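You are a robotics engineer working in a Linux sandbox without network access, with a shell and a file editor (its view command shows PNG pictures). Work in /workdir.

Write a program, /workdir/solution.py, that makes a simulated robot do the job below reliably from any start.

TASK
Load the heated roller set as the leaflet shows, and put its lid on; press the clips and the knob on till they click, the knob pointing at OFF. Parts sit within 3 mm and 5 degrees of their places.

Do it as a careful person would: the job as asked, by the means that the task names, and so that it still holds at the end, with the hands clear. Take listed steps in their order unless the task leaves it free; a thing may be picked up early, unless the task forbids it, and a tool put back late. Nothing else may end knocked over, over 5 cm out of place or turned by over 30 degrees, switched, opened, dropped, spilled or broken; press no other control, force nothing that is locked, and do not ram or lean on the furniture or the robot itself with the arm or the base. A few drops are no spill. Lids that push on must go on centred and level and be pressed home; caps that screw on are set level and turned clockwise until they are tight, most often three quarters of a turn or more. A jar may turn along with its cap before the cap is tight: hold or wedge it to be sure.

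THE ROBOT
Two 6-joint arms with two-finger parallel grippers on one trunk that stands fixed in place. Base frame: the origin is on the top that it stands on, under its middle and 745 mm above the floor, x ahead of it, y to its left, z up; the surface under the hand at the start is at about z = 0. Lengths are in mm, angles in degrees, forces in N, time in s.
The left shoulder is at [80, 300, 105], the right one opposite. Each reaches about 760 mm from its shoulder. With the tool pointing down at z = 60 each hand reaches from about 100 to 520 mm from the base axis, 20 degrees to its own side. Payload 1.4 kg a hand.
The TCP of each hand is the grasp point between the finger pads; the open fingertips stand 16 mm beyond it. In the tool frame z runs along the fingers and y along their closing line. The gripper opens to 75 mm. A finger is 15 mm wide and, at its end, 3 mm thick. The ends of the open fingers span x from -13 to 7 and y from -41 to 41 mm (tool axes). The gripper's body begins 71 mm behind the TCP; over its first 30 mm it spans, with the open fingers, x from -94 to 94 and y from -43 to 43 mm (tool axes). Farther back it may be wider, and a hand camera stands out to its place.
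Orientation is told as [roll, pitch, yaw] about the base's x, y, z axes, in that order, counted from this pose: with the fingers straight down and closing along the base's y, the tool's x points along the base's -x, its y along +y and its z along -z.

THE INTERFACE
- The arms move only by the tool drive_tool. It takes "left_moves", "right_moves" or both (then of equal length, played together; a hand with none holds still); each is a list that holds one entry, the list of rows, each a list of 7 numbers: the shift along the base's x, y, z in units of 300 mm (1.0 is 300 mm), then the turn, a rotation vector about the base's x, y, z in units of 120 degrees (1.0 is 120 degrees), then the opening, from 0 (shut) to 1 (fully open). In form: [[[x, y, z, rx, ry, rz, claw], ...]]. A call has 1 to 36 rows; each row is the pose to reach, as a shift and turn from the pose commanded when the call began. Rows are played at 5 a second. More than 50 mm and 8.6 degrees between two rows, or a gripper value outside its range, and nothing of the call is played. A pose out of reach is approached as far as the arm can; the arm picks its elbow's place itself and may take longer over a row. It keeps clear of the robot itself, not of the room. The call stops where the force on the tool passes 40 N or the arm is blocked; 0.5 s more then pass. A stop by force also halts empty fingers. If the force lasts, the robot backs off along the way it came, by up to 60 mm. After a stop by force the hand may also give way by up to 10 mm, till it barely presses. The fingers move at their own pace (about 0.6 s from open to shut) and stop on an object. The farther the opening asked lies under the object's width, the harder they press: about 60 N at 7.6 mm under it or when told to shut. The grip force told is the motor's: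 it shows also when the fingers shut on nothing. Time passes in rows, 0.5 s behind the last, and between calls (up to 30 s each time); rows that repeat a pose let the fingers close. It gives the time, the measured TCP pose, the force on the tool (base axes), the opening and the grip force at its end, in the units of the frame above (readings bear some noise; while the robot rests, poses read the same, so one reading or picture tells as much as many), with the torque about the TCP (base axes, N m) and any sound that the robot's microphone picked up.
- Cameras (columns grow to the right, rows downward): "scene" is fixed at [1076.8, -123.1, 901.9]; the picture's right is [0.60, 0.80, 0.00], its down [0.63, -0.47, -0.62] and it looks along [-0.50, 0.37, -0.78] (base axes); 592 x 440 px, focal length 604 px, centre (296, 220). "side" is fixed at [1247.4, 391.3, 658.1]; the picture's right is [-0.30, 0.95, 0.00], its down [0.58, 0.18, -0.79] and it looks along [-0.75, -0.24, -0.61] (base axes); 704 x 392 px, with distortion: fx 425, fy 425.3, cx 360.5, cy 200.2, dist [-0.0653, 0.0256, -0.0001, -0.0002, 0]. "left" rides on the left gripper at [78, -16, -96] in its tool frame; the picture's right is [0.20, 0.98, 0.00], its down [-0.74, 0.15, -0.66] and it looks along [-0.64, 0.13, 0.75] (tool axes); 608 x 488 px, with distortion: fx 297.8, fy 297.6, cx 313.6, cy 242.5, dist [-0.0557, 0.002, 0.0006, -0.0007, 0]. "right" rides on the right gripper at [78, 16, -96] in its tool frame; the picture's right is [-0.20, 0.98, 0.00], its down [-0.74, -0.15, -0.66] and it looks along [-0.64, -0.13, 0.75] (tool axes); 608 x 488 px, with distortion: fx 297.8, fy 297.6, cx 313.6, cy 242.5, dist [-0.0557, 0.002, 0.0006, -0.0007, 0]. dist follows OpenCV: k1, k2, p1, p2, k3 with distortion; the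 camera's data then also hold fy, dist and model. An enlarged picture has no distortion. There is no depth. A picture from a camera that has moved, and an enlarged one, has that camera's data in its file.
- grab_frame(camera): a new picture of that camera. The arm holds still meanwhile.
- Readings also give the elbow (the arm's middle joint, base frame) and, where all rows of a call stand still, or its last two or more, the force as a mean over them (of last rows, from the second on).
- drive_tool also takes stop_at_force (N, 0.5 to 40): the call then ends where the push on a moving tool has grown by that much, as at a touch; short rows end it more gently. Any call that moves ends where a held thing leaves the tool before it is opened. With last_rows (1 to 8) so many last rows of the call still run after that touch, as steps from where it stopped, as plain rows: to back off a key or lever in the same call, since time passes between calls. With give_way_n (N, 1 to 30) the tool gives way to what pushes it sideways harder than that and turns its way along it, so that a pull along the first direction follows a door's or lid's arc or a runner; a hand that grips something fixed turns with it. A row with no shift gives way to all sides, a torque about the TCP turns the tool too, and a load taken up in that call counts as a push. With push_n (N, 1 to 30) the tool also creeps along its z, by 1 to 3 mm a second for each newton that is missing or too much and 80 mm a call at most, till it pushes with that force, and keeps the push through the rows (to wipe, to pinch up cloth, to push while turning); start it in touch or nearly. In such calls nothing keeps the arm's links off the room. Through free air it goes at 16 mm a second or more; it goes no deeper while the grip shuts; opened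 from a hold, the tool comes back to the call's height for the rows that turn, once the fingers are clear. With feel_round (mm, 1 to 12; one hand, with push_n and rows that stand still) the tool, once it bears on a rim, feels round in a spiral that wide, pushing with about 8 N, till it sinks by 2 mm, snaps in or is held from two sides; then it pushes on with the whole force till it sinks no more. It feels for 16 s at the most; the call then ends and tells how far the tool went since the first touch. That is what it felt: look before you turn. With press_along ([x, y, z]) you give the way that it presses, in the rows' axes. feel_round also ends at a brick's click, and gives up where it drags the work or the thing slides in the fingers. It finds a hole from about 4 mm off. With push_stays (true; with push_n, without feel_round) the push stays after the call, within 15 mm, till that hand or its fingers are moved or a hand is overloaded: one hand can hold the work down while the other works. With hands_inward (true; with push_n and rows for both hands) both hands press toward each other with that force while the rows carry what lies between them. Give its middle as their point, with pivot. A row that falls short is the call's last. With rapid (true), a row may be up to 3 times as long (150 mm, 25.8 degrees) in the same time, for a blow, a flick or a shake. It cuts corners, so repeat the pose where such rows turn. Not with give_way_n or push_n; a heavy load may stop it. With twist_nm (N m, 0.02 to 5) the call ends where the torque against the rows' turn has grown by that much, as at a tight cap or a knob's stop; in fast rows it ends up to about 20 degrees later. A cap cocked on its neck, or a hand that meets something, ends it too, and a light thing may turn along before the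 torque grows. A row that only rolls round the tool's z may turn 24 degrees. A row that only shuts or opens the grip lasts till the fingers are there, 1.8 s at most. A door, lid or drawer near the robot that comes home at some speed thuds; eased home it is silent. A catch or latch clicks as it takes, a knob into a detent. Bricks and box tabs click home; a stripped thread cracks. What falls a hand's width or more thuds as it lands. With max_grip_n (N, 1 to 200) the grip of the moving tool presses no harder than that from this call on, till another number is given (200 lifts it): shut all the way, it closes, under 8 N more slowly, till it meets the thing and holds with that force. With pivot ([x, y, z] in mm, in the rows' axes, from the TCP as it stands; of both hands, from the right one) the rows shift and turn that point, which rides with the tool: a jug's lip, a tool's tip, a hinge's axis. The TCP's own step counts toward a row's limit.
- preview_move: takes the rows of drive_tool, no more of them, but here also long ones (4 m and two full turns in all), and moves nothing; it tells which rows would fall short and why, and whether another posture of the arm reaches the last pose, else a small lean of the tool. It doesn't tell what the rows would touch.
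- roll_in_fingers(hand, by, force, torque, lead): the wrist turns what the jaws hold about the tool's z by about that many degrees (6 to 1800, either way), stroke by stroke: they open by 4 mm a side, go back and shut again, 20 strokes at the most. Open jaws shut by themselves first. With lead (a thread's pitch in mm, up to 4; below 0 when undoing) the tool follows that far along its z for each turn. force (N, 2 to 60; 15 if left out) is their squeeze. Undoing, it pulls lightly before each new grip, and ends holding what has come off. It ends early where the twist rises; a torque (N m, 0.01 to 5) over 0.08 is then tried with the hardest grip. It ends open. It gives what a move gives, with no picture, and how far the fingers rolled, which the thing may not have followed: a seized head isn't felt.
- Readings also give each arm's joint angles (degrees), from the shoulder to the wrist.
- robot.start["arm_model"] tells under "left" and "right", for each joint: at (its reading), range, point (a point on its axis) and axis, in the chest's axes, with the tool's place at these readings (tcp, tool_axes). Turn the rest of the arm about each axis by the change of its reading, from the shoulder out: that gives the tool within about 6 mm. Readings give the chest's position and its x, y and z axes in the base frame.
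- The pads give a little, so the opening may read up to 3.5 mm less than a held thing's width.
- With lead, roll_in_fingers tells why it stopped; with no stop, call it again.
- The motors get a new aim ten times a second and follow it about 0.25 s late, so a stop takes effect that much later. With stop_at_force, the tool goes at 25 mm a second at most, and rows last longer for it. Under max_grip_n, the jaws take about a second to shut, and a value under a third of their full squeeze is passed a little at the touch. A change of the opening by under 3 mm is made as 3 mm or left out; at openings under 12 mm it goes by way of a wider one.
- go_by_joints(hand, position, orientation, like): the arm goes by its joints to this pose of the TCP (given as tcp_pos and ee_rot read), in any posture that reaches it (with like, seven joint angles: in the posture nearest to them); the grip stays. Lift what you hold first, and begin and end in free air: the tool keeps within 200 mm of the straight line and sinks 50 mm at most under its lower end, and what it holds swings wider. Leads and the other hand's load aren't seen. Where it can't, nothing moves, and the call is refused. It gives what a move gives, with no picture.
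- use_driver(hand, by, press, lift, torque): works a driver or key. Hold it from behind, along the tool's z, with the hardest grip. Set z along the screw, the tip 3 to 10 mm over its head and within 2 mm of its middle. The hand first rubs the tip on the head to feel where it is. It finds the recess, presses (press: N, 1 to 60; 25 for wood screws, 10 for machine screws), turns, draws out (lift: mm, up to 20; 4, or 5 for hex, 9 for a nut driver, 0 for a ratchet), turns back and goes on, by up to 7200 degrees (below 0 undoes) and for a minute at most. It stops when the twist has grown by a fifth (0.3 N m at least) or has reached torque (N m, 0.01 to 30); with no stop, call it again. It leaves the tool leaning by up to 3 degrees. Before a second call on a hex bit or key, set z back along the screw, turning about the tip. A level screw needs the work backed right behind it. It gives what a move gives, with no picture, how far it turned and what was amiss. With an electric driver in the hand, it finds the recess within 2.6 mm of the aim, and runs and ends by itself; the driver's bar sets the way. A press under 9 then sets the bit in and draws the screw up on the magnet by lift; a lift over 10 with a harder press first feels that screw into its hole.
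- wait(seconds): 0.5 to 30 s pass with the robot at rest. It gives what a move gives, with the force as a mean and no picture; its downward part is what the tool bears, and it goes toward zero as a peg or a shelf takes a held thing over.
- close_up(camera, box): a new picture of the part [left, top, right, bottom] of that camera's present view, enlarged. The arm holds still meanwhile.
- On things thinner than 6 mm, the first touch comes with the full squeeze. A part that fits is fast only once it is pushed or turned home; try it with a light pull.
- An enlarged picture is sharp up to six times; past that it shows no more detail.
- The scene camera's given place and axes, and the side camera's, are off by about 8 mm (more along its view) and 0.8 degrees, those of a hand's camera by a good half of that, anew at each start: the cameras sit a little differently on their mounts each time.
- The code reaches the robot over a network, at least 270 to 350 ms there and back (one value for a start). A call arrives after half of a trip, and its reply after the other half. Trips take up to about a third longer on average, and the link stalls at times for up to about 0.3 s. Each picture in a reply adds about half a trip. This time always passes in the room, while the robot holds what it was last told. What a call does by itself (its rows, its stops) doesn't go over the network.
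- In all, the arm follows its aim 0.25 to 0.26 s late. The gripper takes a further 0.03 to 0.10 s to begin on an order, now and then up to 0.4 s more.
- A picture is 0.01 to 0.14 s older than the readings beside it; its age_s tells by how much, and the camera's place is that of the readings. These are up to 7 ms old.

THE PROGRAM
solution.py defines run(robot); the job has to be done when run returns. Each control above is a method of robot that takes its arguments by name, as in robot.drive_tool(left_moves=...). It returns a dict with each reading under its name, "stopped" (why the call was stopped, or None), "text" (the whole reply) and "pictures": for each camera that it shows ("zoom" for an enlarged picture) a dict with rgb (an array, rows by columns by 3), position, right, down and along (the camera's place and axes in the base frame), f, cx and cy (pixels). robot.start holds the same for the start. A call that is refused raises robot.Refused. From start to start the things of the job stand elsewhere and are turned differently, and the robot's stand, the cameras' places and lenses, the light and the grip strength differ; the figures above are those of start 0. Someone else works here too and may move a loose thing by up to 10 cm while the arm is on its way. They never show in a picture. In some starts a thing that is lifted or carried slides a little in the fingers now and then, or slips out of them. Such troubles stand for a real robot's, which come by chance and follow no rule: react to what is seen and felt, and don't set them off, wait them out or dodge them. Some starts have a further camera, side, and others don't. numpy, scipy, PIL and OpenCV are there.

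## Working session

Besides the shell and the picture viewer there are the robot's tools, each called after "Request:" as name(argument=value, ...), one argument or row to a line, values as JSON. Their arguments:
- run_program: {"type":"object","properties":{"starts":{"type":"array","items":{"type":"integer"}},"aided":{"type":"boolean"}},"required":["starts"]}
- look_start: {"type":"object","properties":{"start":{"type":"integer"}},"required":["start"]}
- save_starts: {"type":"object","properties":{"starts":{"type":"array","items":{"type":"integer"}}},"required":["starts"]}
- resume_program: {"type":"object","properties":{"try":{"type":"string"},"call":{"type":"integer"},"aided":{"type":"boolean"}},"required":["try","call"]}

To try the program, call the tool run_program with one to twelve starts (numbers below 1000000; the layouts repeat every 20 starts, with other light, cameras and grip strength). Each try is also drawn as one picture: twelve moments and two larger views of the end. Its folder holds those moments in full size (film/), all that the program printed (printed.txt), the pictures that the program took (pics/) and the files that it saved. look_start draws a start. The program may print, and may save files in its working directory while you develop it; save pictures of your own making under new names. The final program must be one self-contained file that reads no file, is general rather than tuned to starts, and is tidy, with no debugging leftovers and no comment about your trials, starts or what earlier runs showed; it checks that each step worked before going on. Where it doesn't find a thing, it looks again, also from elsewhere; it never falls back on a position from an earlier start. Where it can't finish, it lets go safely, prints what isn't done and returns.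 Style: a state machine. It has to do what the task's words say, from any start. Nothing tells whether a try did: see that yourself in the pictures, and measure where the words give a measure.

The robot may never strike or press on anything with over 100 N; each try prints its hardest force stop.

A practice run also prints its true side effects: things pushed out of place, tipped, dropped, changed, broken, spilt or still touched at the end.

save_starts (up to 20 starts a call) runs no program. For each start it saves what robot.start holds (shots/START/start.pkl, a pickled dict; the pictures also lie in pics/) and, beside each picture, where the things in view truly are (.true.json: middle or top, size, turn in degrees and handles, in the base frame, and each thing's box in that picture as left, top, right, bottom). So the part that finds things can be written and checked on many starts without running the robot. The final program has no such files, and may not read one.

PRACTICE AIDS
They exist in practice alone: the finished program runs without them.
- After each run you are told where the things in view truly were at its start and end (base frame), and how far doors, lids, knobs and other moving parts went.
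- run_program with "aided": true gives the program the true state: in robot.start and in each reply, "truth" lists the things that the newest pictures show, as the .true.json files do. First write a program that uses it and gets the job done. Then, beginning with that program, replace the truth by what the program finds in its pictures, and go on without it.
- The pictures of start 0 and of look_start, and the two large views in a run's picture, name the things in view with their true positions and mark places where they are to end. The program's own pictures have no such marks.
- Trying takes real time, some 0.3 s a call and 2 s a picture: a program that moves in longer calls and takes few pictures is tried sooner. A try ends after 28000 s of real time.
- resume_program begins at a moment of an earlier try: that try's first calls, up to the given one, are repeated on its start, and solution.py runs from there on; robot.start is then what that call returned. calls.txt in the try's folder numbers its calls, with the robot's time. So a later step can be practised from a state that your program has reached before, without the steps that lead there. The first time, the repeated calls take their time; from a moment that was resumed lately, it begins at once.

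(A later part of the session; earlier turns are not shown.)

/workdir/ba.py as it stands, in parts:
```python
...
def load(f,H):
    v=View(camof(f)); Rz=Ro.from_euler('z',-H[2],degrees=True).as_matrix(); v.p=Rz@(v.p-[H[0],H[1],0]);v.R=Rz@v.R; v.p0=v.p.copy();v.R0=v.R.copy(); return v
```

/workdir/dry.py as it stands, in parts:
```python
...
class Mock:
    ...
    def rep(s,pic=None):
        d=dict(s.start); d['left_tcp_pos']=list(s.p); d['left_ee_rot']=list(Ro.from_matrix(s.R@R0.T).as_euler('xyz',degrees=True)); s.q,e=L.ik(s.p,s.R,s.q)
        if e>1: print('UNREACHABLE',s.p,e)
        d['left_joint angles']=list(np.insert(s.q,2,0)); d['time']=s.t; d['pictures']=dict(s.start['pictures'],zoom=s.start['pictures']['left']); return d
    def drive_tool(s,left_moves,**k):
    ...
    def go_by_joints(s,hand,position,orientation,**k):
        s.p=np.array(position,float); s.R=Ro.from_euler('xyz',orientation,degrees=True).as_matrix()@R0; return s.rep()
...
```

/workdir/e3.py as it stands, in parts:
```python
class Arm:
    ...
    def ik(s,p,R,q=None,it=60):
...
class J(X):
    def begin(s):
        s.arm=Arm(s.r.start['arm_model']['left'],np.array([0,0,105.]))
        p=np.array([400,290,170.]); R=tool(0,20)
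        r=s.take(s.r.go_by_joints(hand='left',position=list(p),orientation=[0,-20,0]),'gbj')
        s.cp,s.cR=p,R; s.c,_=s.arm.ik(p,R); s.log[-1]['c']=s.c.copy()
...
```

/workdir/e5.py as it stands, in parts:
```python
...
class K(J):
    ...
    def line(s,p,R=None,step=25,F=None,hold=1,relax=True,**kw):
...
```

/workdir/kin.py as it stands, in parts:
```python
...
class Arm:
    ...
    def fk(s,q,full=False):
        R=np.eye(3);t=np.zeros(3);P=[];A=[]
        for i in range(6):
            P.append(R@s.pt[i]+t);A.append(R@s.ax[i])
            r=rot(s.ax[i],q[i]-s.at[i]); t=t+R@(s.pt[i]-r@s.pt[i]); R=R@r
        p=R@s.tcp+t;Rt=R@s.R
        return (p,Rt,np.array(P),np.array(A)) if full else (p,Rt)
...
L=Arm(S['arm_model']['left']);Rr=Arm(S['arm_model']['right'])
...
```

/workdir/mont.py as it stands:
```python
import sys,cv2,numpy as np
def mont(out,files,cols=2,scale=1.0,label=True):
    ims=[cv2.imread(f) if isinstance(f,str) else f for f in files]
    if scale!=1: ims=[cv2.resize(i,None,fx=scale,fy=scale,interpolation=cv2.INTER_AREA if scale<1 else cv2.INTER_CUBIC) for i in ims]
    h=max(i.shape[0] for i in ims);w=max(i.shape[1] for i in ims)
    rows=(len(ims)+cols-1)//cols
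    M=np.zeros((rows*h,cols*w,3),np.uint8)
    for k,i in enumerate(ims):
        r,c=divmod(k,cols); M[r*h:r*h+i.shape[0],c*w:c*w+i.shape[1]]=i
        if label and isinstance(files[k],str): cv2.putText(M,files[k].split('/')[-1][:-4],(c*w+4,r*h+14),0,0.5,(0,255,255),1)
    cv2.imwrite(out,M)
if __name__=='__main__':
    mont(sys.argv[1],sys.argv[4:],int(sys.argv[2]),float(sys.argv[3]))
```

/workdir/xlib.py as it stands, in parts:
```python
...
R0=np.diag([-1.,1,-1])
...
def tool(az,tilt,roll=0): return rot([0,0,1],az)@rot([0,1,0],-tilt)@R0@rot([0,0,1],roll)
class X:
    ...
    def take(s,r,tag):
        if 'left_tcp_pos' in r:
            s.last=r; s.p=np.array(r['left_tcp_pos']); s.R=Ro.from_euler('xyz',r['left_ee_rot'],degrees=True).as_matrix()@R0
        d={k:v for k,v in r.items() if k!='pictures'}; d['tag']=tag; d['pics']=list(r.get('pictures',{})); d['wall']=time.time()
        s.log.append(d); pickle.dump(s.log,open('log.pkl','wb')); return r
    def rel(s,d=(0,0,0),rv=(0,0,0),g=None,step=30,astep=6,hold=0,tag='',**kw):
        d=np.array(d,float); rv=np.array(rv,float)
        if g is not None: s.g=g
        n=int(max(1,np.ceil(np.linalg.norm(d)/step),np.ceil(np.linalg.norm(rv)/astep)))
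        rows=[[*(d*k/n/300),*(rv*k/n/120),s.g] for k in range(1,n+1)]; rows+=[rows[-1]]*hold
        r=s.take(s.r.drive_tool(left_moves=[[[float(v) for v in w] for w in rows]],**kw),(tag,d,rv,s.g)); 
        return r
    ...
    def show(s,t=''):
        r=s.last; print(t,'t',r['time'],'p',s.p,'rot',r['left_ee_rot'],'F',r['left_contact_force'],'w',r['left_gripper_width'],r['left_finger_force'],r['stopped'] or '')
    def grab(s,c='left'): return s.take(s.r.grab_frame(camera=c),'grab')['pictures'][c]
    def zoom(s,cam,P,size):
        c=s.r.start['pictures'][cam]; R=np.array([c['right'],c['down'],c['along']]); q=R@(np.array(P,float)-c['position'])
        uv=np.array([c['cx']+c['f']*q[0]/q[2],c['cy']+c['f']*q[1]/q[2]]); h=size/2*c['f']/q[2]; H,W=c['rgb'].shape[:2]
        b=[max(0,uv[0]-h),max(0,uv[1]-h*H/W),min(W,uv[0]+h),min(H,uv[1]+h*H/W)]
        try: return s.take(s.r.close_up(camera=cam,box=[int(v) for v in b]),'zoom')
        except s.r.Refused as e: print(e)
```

View /workdir/v/m1.png

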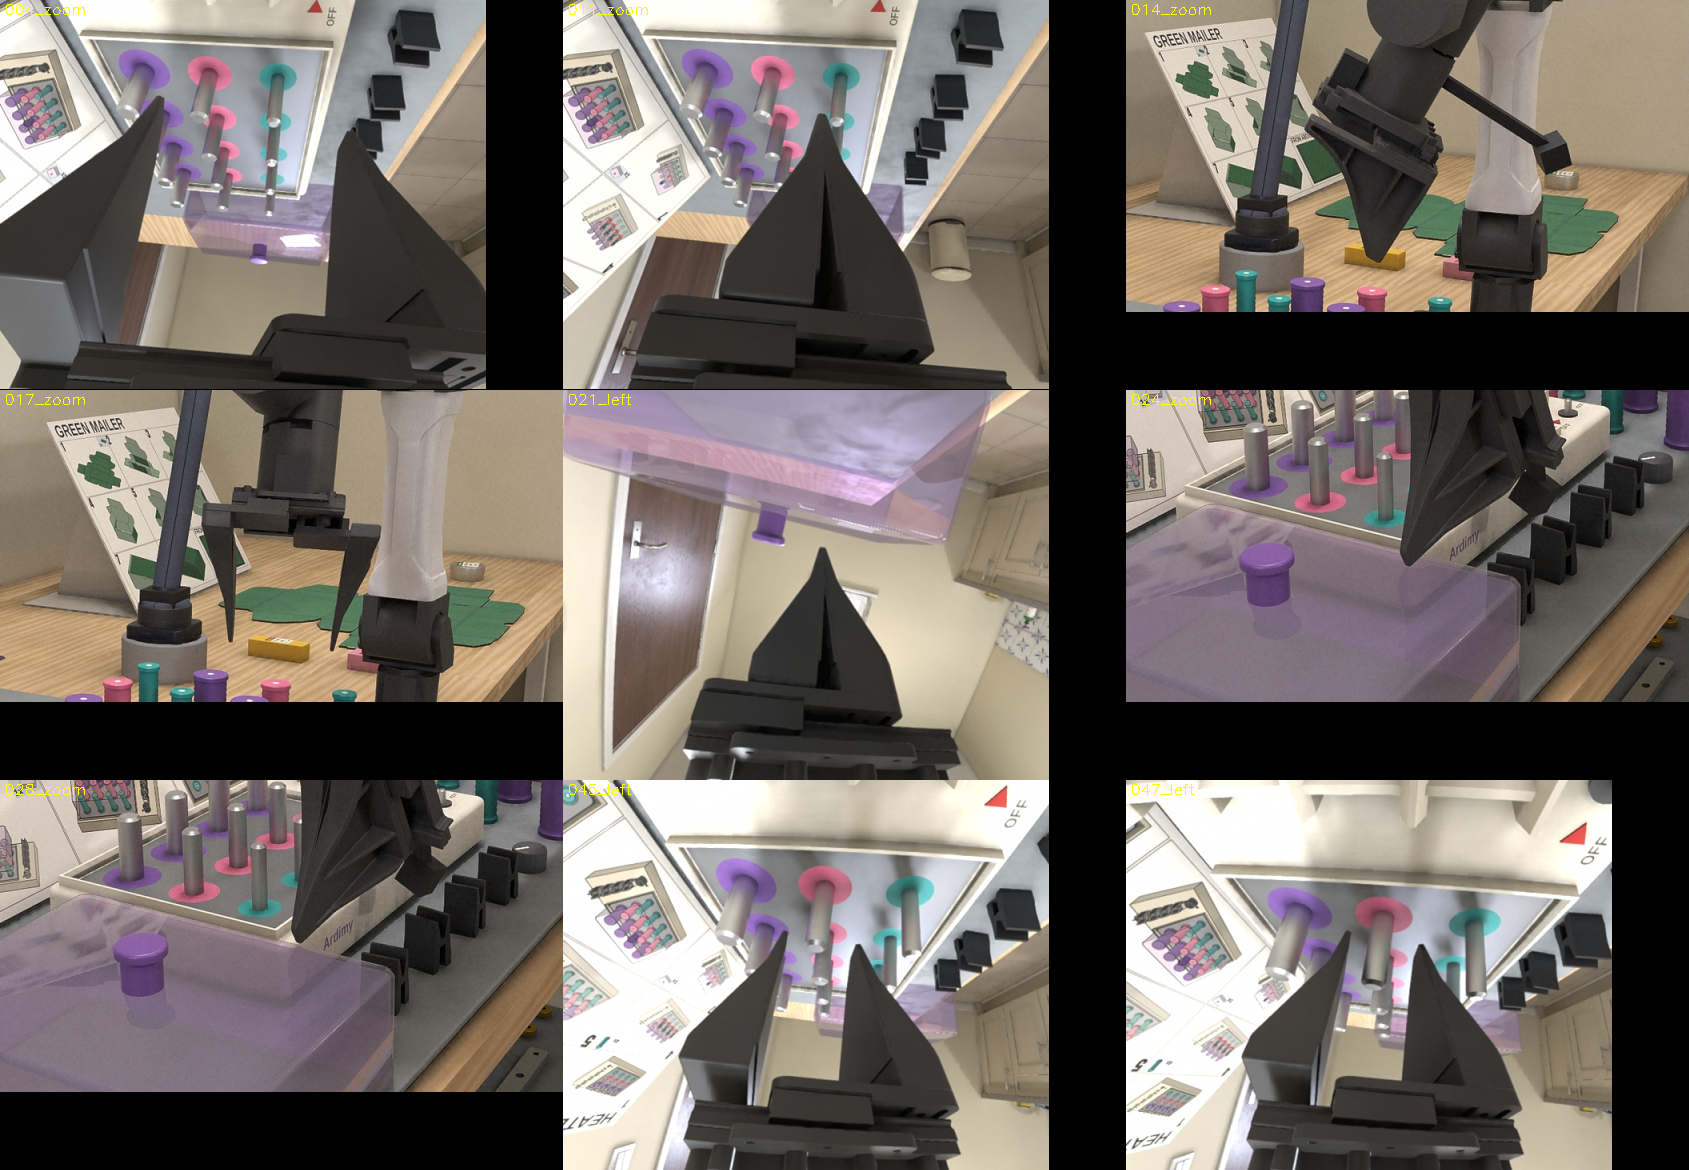

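View /workdir/start0/pics/000_scene.png

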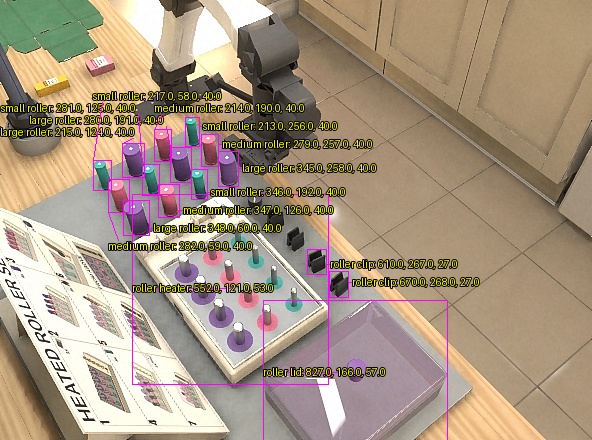

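```bash
cd /workdir && cat > e7.py <<'EOF'
def lid(x):
    x.grab('scene')
    t=[t for t in x.last_truth() if t['name']=='roller lid'][0]; print('   LID',t['centre'],t['yaw'],t['tilt']); return np.array(t['centre'])
def run(robot):
    x=K(robot); x.begin()
    x.line([600,275,170],tool(-8,50),g=0)
    x.line([700,255,150],tool(-8,65),g=0); c=lid(x)
    x.line([735,255,125]); c=lid(x)
    for f in (4,8,14):
        y=max(c[1]+50,262)
        x.line([c[0]-68,y,115]); x.line([c[0]-68,y,97],step=6); x.line(x.p+[0,0,-2],step=6,F=np.array([0,0,-f*1.]),hold=2); x.zoom('side',[750,260,90],260)
        p=x.p.copy()
        x.line(p+[-14,0,0],step=3,F=np.array([0,0,-f*1.]),relax=False); x.zoom('side',[750,260,90],260); c=lid(x)
        x.line(x.p+[0,0,20])
EOF
cat xlib.py e3.py e5.py e7.py > solution.py && grep -n "def run" solution.py && sed -i 's/s.start\[.truth.\]=\[\]/s.start["truth"]=[dict(name="roller lid",centre=[825,182,57],yaw=-90,tilt=0)]/' dry.py && python3 dry.py | tail -5
```

```text
106:def run(robot):
   line [757. 262.  97.] got [757.7 262.  102.2] F [-0.6, 0.1, 0.7] rot [np.float64(0.5054029674906445), np.float64(-67.0657488290042), np.float64(-8.469660244885796)] t 10.4
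   line [757.7 262.  100.2] got [741.9 262.9  56.7] F [-0.6, 0.1, 0.7] rot [np.float64(-1.0319148905017794), np.float64(-59.70245314047165), np.float64(-6.982158300120988)] t 12.200000000000001
   line [727.9 262.9  56.7] got [711.7 263.9  32. ] F [-0.6, 0.1, 0.7] rot [np.float64(-1.60406049815827), np.float64(-54.77813364653927), np.float64(-6.376927733076726)] t 14.200000000000001
   LID [825, 182, 57] -90 0
   line [711.7 263.9  52. ] got [712.9 263.9  56.9] F [-0.6, 0.1, 0.7] rot [np.float64(-1.5381537139295283), np.float64(-55.292445176335505), np.float64(-6.433278668668267)] t 15.8Traceback (most recent call last):
  File "/workdir/dry.py", line 22, in <module>
    os.makedirs('/tmp/dry',exist_ok=True); os.chdir('/tmp/dry'); m=Mock(); runpy.run_path('/workdir/solution.py')['run'](m); print('dry ok t',m.t,'pics',m.n)
                                                                           ~~~~~~~~~~~~~~~~~~~~~~~~~~~~~~~~~~~~~~~~~~~~~^^^
  File "/workdir/solution.py", line 113, in run
    x.line([c[0]-68,y,115]); x.line([c[0]-68,y,97],step=6); x.line(x.p+[0,0,-2],step=6,F=np.array([0,0,-f*1.]),hold=2); x.zoom('side',[750,260,90],260)
    ~~~~~~^^^^^^^^^^^^^^^^^
  File "/workdir/solution.py", line 92, in line
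    q1,e=s.arm.ik(p0+(p-p0)*k/n,Ro.from_rotvec(rv*k/n).as_matrix()@Ra,q); assert e<1,(p,e)
                                                                                 ^^^
AssertionError: (array([757., 262., 115.]), np.float64(1.3111089782032301))
```

```bash
cd /workdir && sed -i 's/assert e<1,(p,e)$/e>1 and print("short",e)/' e5.py && sed -i 's/x.line(\[c\[0\]-68,y,115\])/x.line([c[0]-70,y,115],tool(-8,68))/; s/c\[0\]-68/c[0]-70/' e7.py && cat xlib.py e3.py e5.py e7.py > solution.py && python3 dry.py | tail -2
```

```text
   line [ 591.6  270.7 -112.1] got [ 594.1  270.6 -108.4] F [-0.6, 0.1, 0.7] rot [np.float64(-3.2875402264092615), np.float64(-24.882275557408345), np.float64(-4.602575881332249)] t 36.199999999999996
dry ok t 36.199999999999996 pics 11
```

Request:
run_program(
  starts=[16],
  aided=true,
)

```text
start 16: the program ran to its end; ended at 42 s after 30 calls; force stops 0; side effects: none; picture: runs/010_start16/film.png
truly, at the start (base frame, mm): roller heater middle [550.0, 142.0, 53.0], turned 180.0 degrees; large roller middle [345.0, 282.0, 40.0], turned -180.0 degrees; large roller middle [279.0, 216.0, 40.0], turned 180.0 degrees; large roller middle [213.0, 150.0, 40.0], turned 180.0 degrees; roller lid middle [825.0, 182.0, 57.0], turned -90.0 degrees; large roller middle [345.0, 84.0, 40.0], turned 180.0 degrees; medium roller middle [279.0, 282.0, 40.0], turned -180.0 degrees; medium roller middle [213.0, 216.0, 40.0], turned 180.0 degrees; medium roller middle [345.0, 150.0, 40.0], turned 180.0 degrees; medium roller middle [279.0, 84.0, 40.0], turned 180.0 degrees; small roller middle [213.0, 282.0, 40.0], turned -180.0 degrees; small roller middle [345.0, 216.0, 40.0], turned 180.0 degrees; small roller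 middle [279.0, 150.0, 40.0], turned 180.0 degrees; small roller middle [213.0, 84.0, 40.0], turned 180.0 degrees; roller clip middle [670.0, 287.0, 27.0], turned -175.0 degrees; roller clip middle [610.0, 287.0, 27.0], turned 172.0 degrees
truly, at the end (base frame, mm): roller heater middle [550.0, 142.0, 53.0], turned 180.0 degrees; large roller middle [345.0, 282.0, 40.0], turned -180.0 degrees; large roller middle [279.0, 216.0, 40.0], turned 180.0 degrees; large roller middle [213.0, 150.0, 40.0], turned 180.0 degrees; roller lid middle [825.0, 182.0, 57.0], turned -90.0 degrees; large roller middle [345.0, 84.0, 40.0], turned 180.0 degrees; medium roller middle [279.0, 282.0, 40.0], turned -180.0 degrees; medium roller middle [213.0, 216.0, 40.0], turned 180.0 degrees; medium roller middle [345.0, 150.0, 40.0], turned 180.0 degrees; medium roller middle [279.0, 84.0, 40.0], turned 180.0 degrees; small roller middle [213.0, 282.0, 40.0], turned -180.0 degrees; small roller middle [345.0, 216.0, 40.0], turned 180.0 degrees; small roller middle [279.0, 150.0, 40.0], turned 180.0 degrees; small roller middle [213.0, 84.0, 40.0], turned 180.0 degrees; roller clip middle [670.0, 287.0, 27.0], turned -175.0 degrees; roller clip middle [610.0, 287.0, 27.0], turned 172.0 degrees
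   line [600. 275. 170.] got [598.6 275.4 167.6] F [1.2, -0.1, -0.4] rot [-0.1, -49.3, -8.0] t 4.2
   line [700. 255. 150.] got [698.2 256.1 148.7] F [2.0, 0.7, 0.6] rot [-0.3, -64.5, -7.6] t 6.5
   LID [825.0, 182.0, 57.0] -90.0 0
   line [735. 255. 125.] got [732.5 256.  121.9] F [-9.2, 0.5, -3.5] rot [-0.4, -64.0, -7.4] t 8.7
   LID [825.0, 182.0, 57.0] -90.0 0
   line [755. 262. 115.] got [752.3 262.  116.3] F [-7.9, -0.8, -2.6] rot [0.2, -67.6, -8.0] t 10.7
   line [755. 262.  97.] got [754.3 261.7 102.5] F [-6.8, -0.4, -1.4] rot [0.4, -68.0, -8.1] t 12.8
   line [754.3 261.7 100.5] got [751.  261.2  85.5] F [-6.6, 0.5, 0.7] rot [-0.1, -66.2, -7.7] t 14.6
   line [737.  261.2  85.5] got [738.7 261.5  85.7] F [12.7, 0.0, 3.8] rot [0.0, -66.6, -7.8] t 17.2
   LID [825.0, 182.0, 57.0] -90.0 0
   line [738.7 261.5 105.7] got [738.1 261.7 100.4] F [-1.8, 0.4, -1.3] rot [0.0, -66.3, -7.8] t 19.9
   line [755. 262. 115.] got [756.1 262.6 130. ] F [-9.0, -0.3, -2.0] rot [0.8, -69.7, -8.5] t 21.4
   line [755. 262.  97.] got [754.  261.7 101.8] F [-4.1, 0.1, -1.2] rot [0.9, -69.8, -8.6] t 23.9
 stopped in row 6 (left hand): the arm was blocked (hand on something outside); the commanded pose is now the measured one
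   line [754.  261.7  99.8] got [751.2 262.2  85.7] F [0.4, -1.0, 0.0] rot [0.8, -68.5, -8.2] t 26.5
   line [737.2 262.2  85.7] got [740.7 262.6  85.8] F [13.4, -0.5, 1.7] rot [1.2, -69.7, -8.6] t 29.1
   LID [825.0, 182.0, 57.0] -90.0 0
   line [740.7 262.6 105.8] got [773.5 261.2 196.8] F [1.4, 0.6, 2.4] rot [16.5, -83.8, -23.6] t 32.1
   line [755. 262. 115.] got [788.6 260.3 208.2] F [-8.0, 0.4, -0.9] rot [15.0, -83.6, -22.7] t 34.2
   line [755. 262.  97.] got [801.3 260.  249.8] F [1.4, -0.8, 0.2] rot [110.3, -87.4, -117.9] t 35.5
   line [801.3 260.  247.8] got [802.9 260.  231.8] F [3.5, -0.5, -1.1] rot [62.5, -87.6, -70.1] t 36.6
   line [788.9 260.  231.8] got [787.2 260.7 200.3] F [6.3, -0.4, -1.7] rot [19.8, -84.7, -27.5] t 39.2
   LID [825.0, 182.0, 57.0] -90.0 0
   line [787.2 260.7 220.3] got [794.7 260.8 306.4] F [-2.6, -0.2, 1.5] rot [160.3, -80.7, -167.7] t 41.6
```

```bash
cd /workdir && P=runs/010_start16/pics && ls $P && python3 mont.py v/m1.png 2 1 $(ls $P/*zoom.png | head -4)
```

```text
000_left.json
000_left.png
000_right.json
000_right.png
000_scene.json
000_scene.png
000_side.json
000_side.png
005_scene.json
005_scene.png
007_scene.json
007_scene.png
012_zoom.json
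012_zoom.png
014_zoom.json
014_zoom.png
015_scene.json
015_scene.png
021_zoom.json
021_zoom.png
024_zoom.json
024_zoom.png
025_scene.json
025_scene.png
031_zoom.json
031_zoom.png
033_zoom.json
033_zoom.png
034_scene.json
034_scene.png
```

View /workdir/v/m1.png

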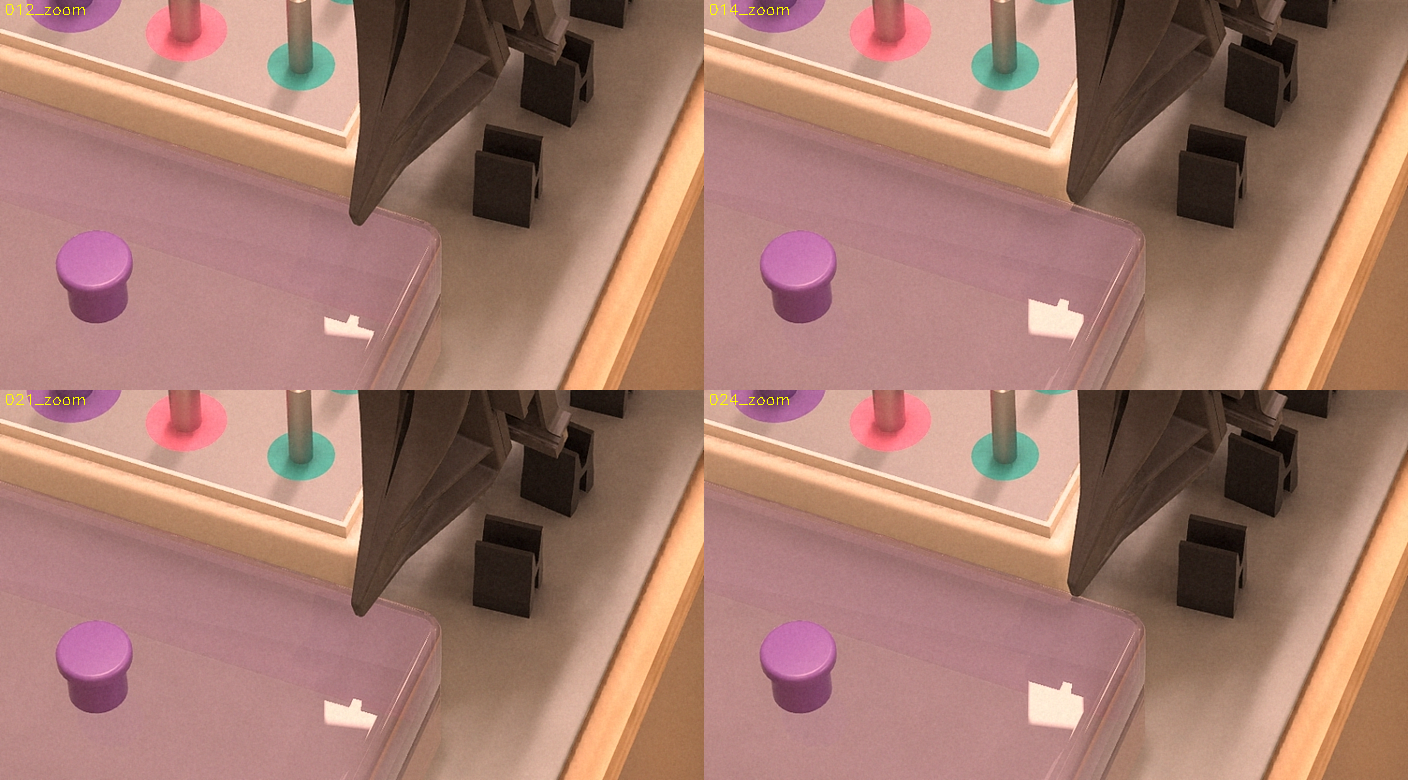

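```bash
cd /workdir && python3 - <<'EOF'
import pickle,numpy as np
from kin import *
L_=pickle.load(open('runs/010_start16/log.pkl','rb'))
for i,d in enumerate(L_):
    if d.get('stopped'): print(i,d['text']); print(d.keys())
for i,d in enumerate(L_):
    if 'c' in d:
        q=np.array(d['left_joint angles'])[[0,1,3,4,5,6]]; p,R=L.fk(d['c']); print(i,np.round(d['c']-q,1),np.round(p-d['left_tcp_pos']),q)
print(L.rng)
L_=pickle.load(open('runs/009_start15/log.pkl','rb'))
for i,d in enumerate(L_):
    if 'c' in d and 26<i<36:
        q=np.array(d['left_joint angles'])[[0,1,3,4,5,6]]; p,R=L.fk(d['c']); print(i,np.round(d['c']-q,1),np.round(p-d['left_tcp_pos']),q)
EOF
```

```text
17 time: 26.5
left_tcp_pos: [751.2, 262.2, 85.7]
left_ee_rot: [0.8, -68.5, -8.2]
left_contact_force: [0.4, -1.0, 0.0]
left_moment: [0.03, 0.15, 0.02]
left_gripper_width: 0.0
left_finger_force: 32.2
left_joint angles: [2.1, 55.1, 0.0, 58.0, -1.5, 85.1, -2.3]
left_elbow: [296.0, 291.0, 255.9]
right_tcp_pos: [399.5, -292.2, 122.8]
right_ee_rot: [1.3, 0.4, -0.5]
right_contact_force: [-0.4, 0.2, 0.3]
right_moment: [-0.02, -0.01, -0.01]
right_gripper_width: 74.9
right_finger_force: 0.0
right_joint angles: [0.5, 25.5, 0.0, 73.9, 81.0, 88.7, 1.0]
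right_elbow: [194.0, -298.9, 342.8]
left joints allow a turn about the tool's z of: [110.0, -120.0]
chest position: [-0.0, -0.1, 105.1]
chest axes: [[1.0, 0.0, 0.0], [0.0, 1.0, 0.0], [0.0, 0.0, 1.0]]
stops so far: 1
stopped in row 6 (left hand): the arm was blocked (hand on something outside); the commanded pose is now the measured one
dict_keys(['stopped', 'text', 'time', 'left_tcp_pos', 'left_ee_rot', 'left_contact_force', 'left_moment', 'left_gripper_width', 'left_finger_force', 'left_joint angles', 'left_elbow', 'right_tcp_pos', 'right_ee_rot', 'right_contact_force', 'right_moment', 'right_gripper_width', 'right_finger_force', 'right_joint angles', 'right_elbow', "left joints allow a turn about the tool's z of", 'chest position', 'chest axes', 'stops so far', 'stopped in row 6 (left hand)', 'truth', 'tag', 'pics', 'wall', 'c'])
1 [ 0.6  0.   1.8 -2.4  1.1  0.6] [ 4. -1. -7.] [ 1.2  6.7 85.3 68.6 89.5  1.1]
2 [ 0.1 -0.5 -0.1 -0.6 -0.   0.1] [ 2. -0.  7.] [ 1.4 25.7 74.7 30.5 85.  -4.3]
3 [ 0.1 -0.1 -0.5 -0.5  0.1 -0.1] [ 2. -1.  6.] [ 2.9 40.2 66.9  8.5 85.4 -2. ]
5 [ 0.1  0.2 -1.5  0.4  0.   0.1] [ 3. -1.  8.] [ 2.7 51.1 53.6 11.3 85.3 -2.1]
7 [-0.1  0.4 -1.  -0.4 -0.3  0. ] [ 3. -0.  4.] [ 2.  55.1 50.4  7.  84.7 -2.3]
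8 [-0.1  0.4 -0.6  0.1 -0.1  0. ] [ 1.  0. -0.] [ 2.1 55.7 52.6  3.7 84.8 -2.3]
9 [-0.   1.   0.3  4.2  0.1 -0. ] [-12.   1. -29.] [ 2.1 56.4 53.9  3.6 84.8 -2.3]
11 [ 0.1 -0.2  2.4  3.7  0.2  0. ] [-17.   1. -28.] [ 2.1 52.3 61.7 -0.6 84.8 -2.3]
14 [ 0.  -0.5 -0.8  0.4  0.   0. ] [ 1. -0. 11.] [ 2.1 51.7 59.3  2.8 84.8 -2.3]
15 [-0.1  0.8 -0.4  0.6 -0.3  0. ] [ -1.  -1. -10.] [ 2.  54.7 49.8  6.  84.7 -2.3]
16 [ 0.   0.3 -0.5 -0.1 -0.1  0. ] [2. 0. 1.] [ 2.  54.6 56.5 -0.8 84.8 -2.3]
17 [-0.   3.1  1.1 10.  -0.   0. ] [-34.   1. -77.] [ 2.1 55.1 58.  -1.5 85.1 -2.3]
19 [0.1 1.4 3.3 9.8 0.3 0. ] [-40.   2. -74.] [ 2.1 51.5 65.8 -6.8 85.1 -2.3]
22 [ 0.  -1.8 10.5  5.4  0.   0. ] [-32.   1. -86.] [ 2.1 52.  52.1 -8.2 85.1 -2.3]
23 [-0.1 -3.6 13.2  5.7 -0.   0. ] [-33.   2. -88.] [ 2.  59.1 36.2  0.9 84.4 -2.3]
24 [ -0.1 -15.4  57.6 -35.6  -0.1  -0. ] [ -46.    2. -147.] [ 2.  67.8 16.1  5.1 84.4 -2.3]
25 [-0.   4.5  7.7 16.4 -0.1  0.1] [ -35.    1. -181.] [ 2.  68.3 17.5  5.4 84.4 -2.3]
27 [ 0.   4.9  2.9 17.2  0.   0.1] [ -38.    1. -147.] [ 2.  57.1 42.9 -5.  84.4 -2.3]
[[-148.  173.]
 [ -88.  118.]
 [   2.  175.]
 [ -88.   88.]
 [   2.  178.]
 [-118.  118.]]
27 [ 0.  -0.3  0.2 -0.7 -0.2  0.1] [ 2. -1.  2.] [24.3 29.5 78.2 53.9 90.1  0. ]
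28 [-0.1  1.   0.5  0.9  0.   0. ] [ -6.   3. -10.] [24.5 29.7 78.5 53.9 90.1  0.1]
29 [-0.   2.3  1.8  1.5 -0.   0.1] [-15.   7. -25.] [24.5 30.1 78.4 54.3 90.1  0. ]
30 [-0.   6.   2.8  4.   0.1  0. ] [-34.  16. -53.] [24.5 29.6 79.6 53.5 90.   0. ]
31 [-0.1  7.8  5.4  4.8  0.1  0. ] [-54.  25. -72.] [24.6 30.4 80.  53.7 89.9  0. ]
32 [ 0.1  0.6  0.5  0.2 -0.2 -0. ] [-4.  1. -7.] [24.5 29.5 79.1 53.6 90.1  0. ]
33 [0.1 0.  0.2 0.5 0.  0. ] [-3.  0. -1.] [24.4 29.8 64.2 67.  90.1  0. ]
34 [-0.1 -0.4  0.  -0.6  0.1  0.1] [2. 0. 4.] [20.4 26.3 68.6 55.6 92.5  4.5]
35 [ 0.1 -0.8  0.1 -0.7  0.   0.2] [ 2. -1.  7.] [19.7 28.5 73.8 49.1 92.2  3.8]
```

```bash
cd /workdir && cat > e7.py <<'EOF'
def lid(x):
    x.grab('scene')
    t=[t for t in x.last_truth() if t['name']=='roller lid'][0]; print('   LID',t['centre'],t['yaw'],t['tilt']); return np.array(t['centre'])
def sync(x,p,R):
    r=x.take(x.r.go_by_joints(hand='left',position=[float(v) for v in p],orientation=[float(v) for v in Ro.from_matrix(R@R0.T).as_euler('xyz',degrees=True)]),'gbj')
    x.cp,x.cR=np.array(p,float),R; x.c,_=x.arm.ik(x.cp,R,x.q()); x.show('sync')
def run(robot):
    x=K(robot); x.begin()
    x.line([600,275,170],tool(-8,50),g=0)
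    x.line([700,255,150],tool(-8,65),g=0); c=lid(x)
    for f,roll,g in ((6,0,0),(14,0,0),(8,-25,.7)):
        R=tool(-4,70,roll); y=c[1]+(60 if roll==0 else 107+2); z=0 if roll==0 else -8
        x.line([c[0]-72,y,120],R,g=g); x.line([c[0]-66,y,92+z],R,step=6); 
        try:
            x.rel(hold=9,push_n=f,press_along=[0,0,-1]); print(x.last['text'].split('chest axes')[1]); x.show('push'); x.zoom('side',[750,260,90],260)
            x.rel([-16,0,0],step=1.5,push_n=f,press_along=[0,0,-1]); print(x.last['text'].split('chest axes')[1]); x.show('drag'); x.zoom('side',[750,260,90],260)
        except robot.Refused as e: print(e)
        c=lid(x)
        x.rel([-10,0,70]); x.show('up')
        x.rel([-10,0,40]); x.show('up')
        sync(x,[700,255,150],tool(-8,65))
EOF
cat xlib.py e3.py e5.py e7.py > solution.py && sed -i "s/d\['time'\]=s.t;/d['time']=s.t; d['text']='chest axes';/" dry.py && python3 dry.py | tail -2
```

```text
sync t 43.8 p [700. 255. 150.] rot [np.float64(-1.5902773407317584e-15), np.float64(-64.99999999999999), np.float64(-8.000000000000002)] F [-0.6, 0.1, 0.7] w 75.0 0.0 
dry ok t 43.8 pics 10
```

Request:
run_program(
  starts=[16],
  aided=true,
)

```text
start 16: the program ran to its end; ended at 55 s after 34 calls; force stops 0; side effects: none; picture: runs/011_start16/film.png
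truly, at the start (base frame, mm): roller heater middle [550.0, 142.0, 53.0], turned 180.0 degrees; large roller middle [345.0, 282.0, 40.0], turned -180.0 degrees; large roller middle [279.0, 216.0, 40.0], turned 180.0 degrees; large roller middle [213.0, 150.0, 40.0], turned 180.0 degrees; roller lid middle [825.0, 182.0, 57.0], turned -90.0 degrees; large roller middle [345.0, 84.0, 40.0], turned 180.0 degrees; medium roller middle [279.0, 282.0, 40.0], turned -180.0 degrees; medium roller middle [213.0, 216.0, 40.0], turned 180.0 degrees; medium roller middle [345.0, 150.0, 40.0], turned 180.0 degrees; medium roller middle [279.0, 84.0, 40.0], turned 180.0 degrees; small roller middle [213.0, 282.0, 40.0], turned -180.0 degrees; small roller middle [345.0, 216.0, 40.0], turned 180.0 degrees; small roller middle [279.0, 150.0, 40.0], turned 180.0 degrees; small roller middle [213.0, 84.0, 40.0], turned 180.0 degrees; roller clip middle [670.0, 287.0, 27.0], turned -175.0 degrees; roller clip middle [610.0, 287.0, 27.0], turned 172.0 degrees
truly, at the end (base frame, mm): roller heater middle [550.0, 142.0, 53.0], turned 180.0 degrees; large roller middle [345.0, 282.0, 40.0], turned -180.0 degrees; large roller middle [279.0, 216.0, 40.0], turned 180.0 degrees; large roller middle [213.0, 150.0, 40.0], turned 180.0 degrees; roller lid middle [825.0, 182.0, 57.0], turned -90.0 degrees; large roller middle [345.0, 84.0, 40.0], turned 180.0 degrees; medium roller middle [279.0, 282.0, 40.0], turned -180.0 degrees; medium roller middle [213.0, 216.0, 40.0], turned 180.0 degrees; medium roller middle [345.0, 150.0, 40.0], turned 180.0 degrees; medium roller middle [279.0, 84.0, 40.0], turned 180.0 degrees; small roller middle [213.0, 282.0, 40.0], turned -180.0 degrees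; small roller middle [345.0, 216.0, 40.0], turned 180.0 degrees; small roller middle [279.0, 150.0, 40.0], turned 180.0 degrees; small roller middle [213.0, 84.0, 40.0], turned 180.0 degrees; roller clip middle [670.0, 287.0, 27.0], turned -175.0 degrees; roller clip middle [610.0, 287.0, 27.0], turned 172.0 degrees
 -1.6] rot [0.1, -64.6, -8.0] t 6.5
   LID [825.0, 182.0, 57.0] -90.0 0
   line [753. 242. 120.] got [749.4 242.6 119.4] F [-4.7, 0.7, -1.1] rot [-0.2, -69.5, -4.3] t 9.0
   line [759. 242.  92.] got [758.7 243.1 115.5] F [-3.9, -0.7, 2.1] rot [0.3, -71.5, -4.4] t 11.3
: [[1.0, 0.0, 0.0001], [0.0, 1.0, 0.0], [-0.0001, 0.0, 1.0]]
push t 14.2 p [761.  243.1 117.5] rot [0.2, -72.8, -4.3] F [2.7, -0.1, 8.1] w 0.0 31.9 
: [[1.0, 0.0, 0.0002], [0.0, 1.0, 0.0001], [-0.0002, -0.0001, 1.0]]
drag t 17.8 p [756.9 242.9 126.6] rot [-0.1, -77.0, -4.1] F [11.8, -0.5, 7.6] w 0.0 32.4 
   LID [825.0, 182.0, 57.0] -90.0 0
up t 20.3 p [735.5 245.2 116.3] rot [0.3, -68.6, -4.4] F [-0.5, 0.9, -5.2] w 0.0 32.0 
up t 21.6 p [729.1 245.6 169.1] rot [0.3, -70.0, -4.3] F [-1.1, -0.1, -4.1] w 0.0 32.2 
sync t 22.8 p [705.3 253.  133.9] rot [-0.6, -63.9, -6.0] F [11.3, -0.9, 0.8] w 0.0 32.4 
   line [753. 242. 120.] got [751.5 240.9 119.3] F [-5.5, 0.5, -1.4] rot [-0.1, -69.6, -4.4] t 24.7
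   line [759. 242.  92.] got [757.  242.6 115. ] F [-11.2, 0.9, 2.1] rot [0.3, -71.3, -4.4] t 26.9
: [[1.0, 0.0, 0.0002], [0.0, 1.0, 0.0001], [-0.0002, -0.0001, 1.0]]
push t 29.8 p [765.1 243.  123.6] rot [0.6, -75.8, -4.8] F [-1.0, 1.5, 13.1] w 0.0 32.8 
: [[1.0, 0.0, 0.0003], [0.0, 1.0, 0.0001], [-0.0003, -0.0001, 1.0]]
drag t 33.4 p [760.6 243.9 133.2] rot [0.5, -80.9, -4.6] F [4.2, 1.2, 14.2] w 0.0 32.1 
   LID [825.0, 182.0, 57.0] -90.0 0
up t 35.9 p [745.1 245.9 120.3] rot [1.0, -74.2, -4.9] F [8.8, -0.6, -0.3] w 0.0 32.9 
up t 37.2 p [727.2 247.2 134.2] rot [1.1, -69.9, -4.9] F [0.7, 0.6, -3.7] w 0.0 32.2 
sync t 38.3 p [709.4 252.5 141.5] rot [-0.4, -65.8, -6.2] F [9.8, -1.9, -0.4] w 0.0 32.4 
   line [753. 291. 120.] got [750.7 291.8 122.8] F [-7.8, -0.7, -1.2] rot [-48.5, -59.0, 49.2] t 40.9
   line [759. 291.  84.] got [758.4 290.7  89.2] F [-6.3, 0.5, -0.4] rot [-49.5, -58.7, 50.2] t 43.5
: [[1.0, 0.0, 0.0001], [0.0, 1.0, 0.0], [-0.0001, 0.0, 1.0]]
push t 46.4 p [763.3 289.9  94.7] rot [-54.6, -60.3, 54.4] F [2.3, 0.4, 6.4] w 52.6 0.2 
: [[1.0, 0.0, 0.0002], [0.0, 1.0, 0.0001], [-0.0002, -0.0001, 1.0]]
drag t 50.0 p [759.5 288.9 103.4] rot [-65.4, -61.4, 63.3] F [9.1, 2.7, 8.5] w 52.6 0.1 
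   LID [825.0, 182.0, 57.0] -90.0 0
up t 52.5 p [738.6 291.3  96.5] rot [-51.0, -58.0, 51.3] F [8.2, 1.4, -2.8] w 52.6 0.0 
up t 53.8 p [726.3 290.7 130.6] rot [-49.7, -57.4, 50.1] F [-2.4, 0.6, -5.4] w 52.6 0.1 
sync t 55.0 p [703.7 247.3 130.4] rot [-8.5, -64.1, 0.0] F [0.7, 0.9, -3.4] w 52.6 0.1
```

```bash
cd /workdir && P=runs/011_start16/pics && python3 mont.py v/m1.png 2 0.8 $(ls $P/*zoom.png | head -6); ls runs/011_start16/film
```

```text
00_0s.png
01_7s.png
02_7s.png
03_14s.png
04_19s.png
05_25s.png
06_30s.png
07_34s.png
08_41s.png
09_46s.png
10_51s.png
11_55s.png
```

View /workdir/v/m1.png

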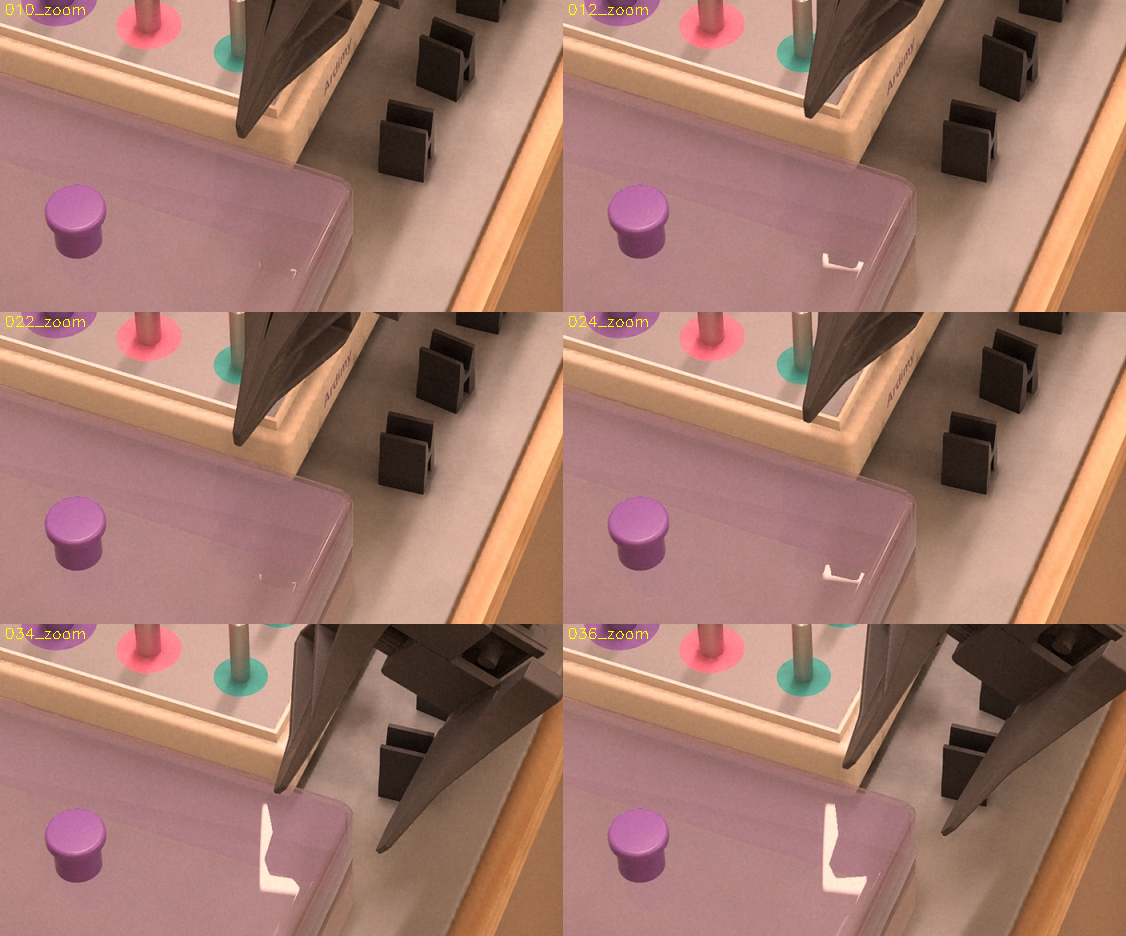

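View /workdir/runs/011_start16/film.png

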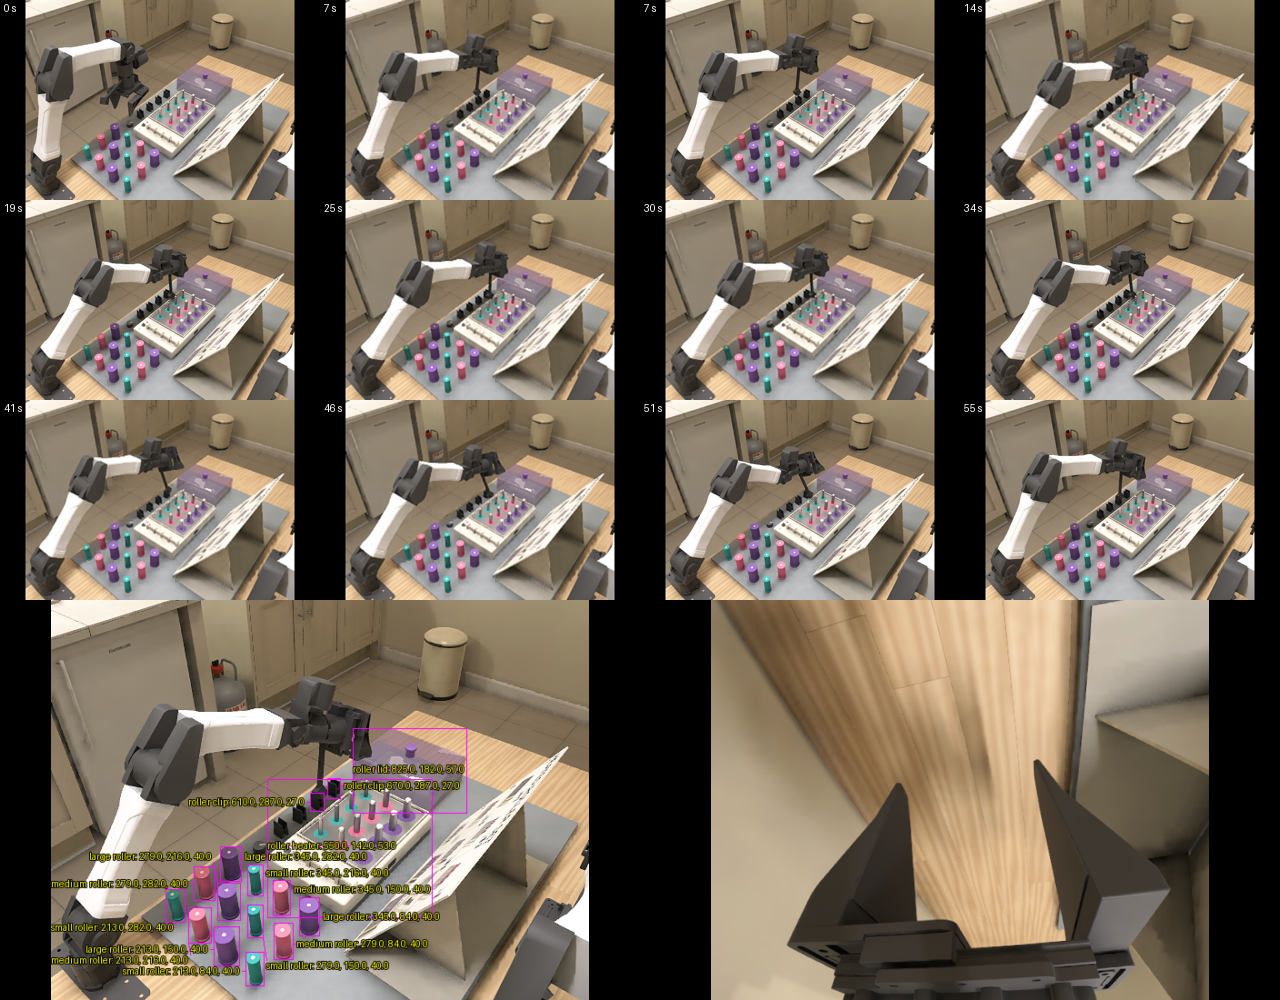

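```bash
cd /workdir && python3 - <<'EOF'
s=open('e7.py').read()
s=s.replace("for f,roll,g in ((6,0,0),(14,0,0),(8,-25,.7)):","for f,roll,g in ((6,-55,0),(14,-55,0),(8,-50,.6)):")
s=s.replace("y=c[1]+(60 if roll==0 else 107+2); z=0 if roll==0 else -8","y=c[1]+(82 if g==0 else 107-2); z=0 if g==0 else -18")
s=s.replace("x.line([c[0]-66,y,92+z]","x.line([c[0]-62,y,92+z]").replace("x.line([c[0]-72,y,120]","x.line([c[0]-66,y,120]")
s=s.replace("print(x.last['text'].split('chest axes')[1]); ","")
open('e7.py','w').write(s)
EOF
cat xlib.py e3.py e5.py e7.py > solution.py && python3 dry.py | grep -c short
```

```text
0
```

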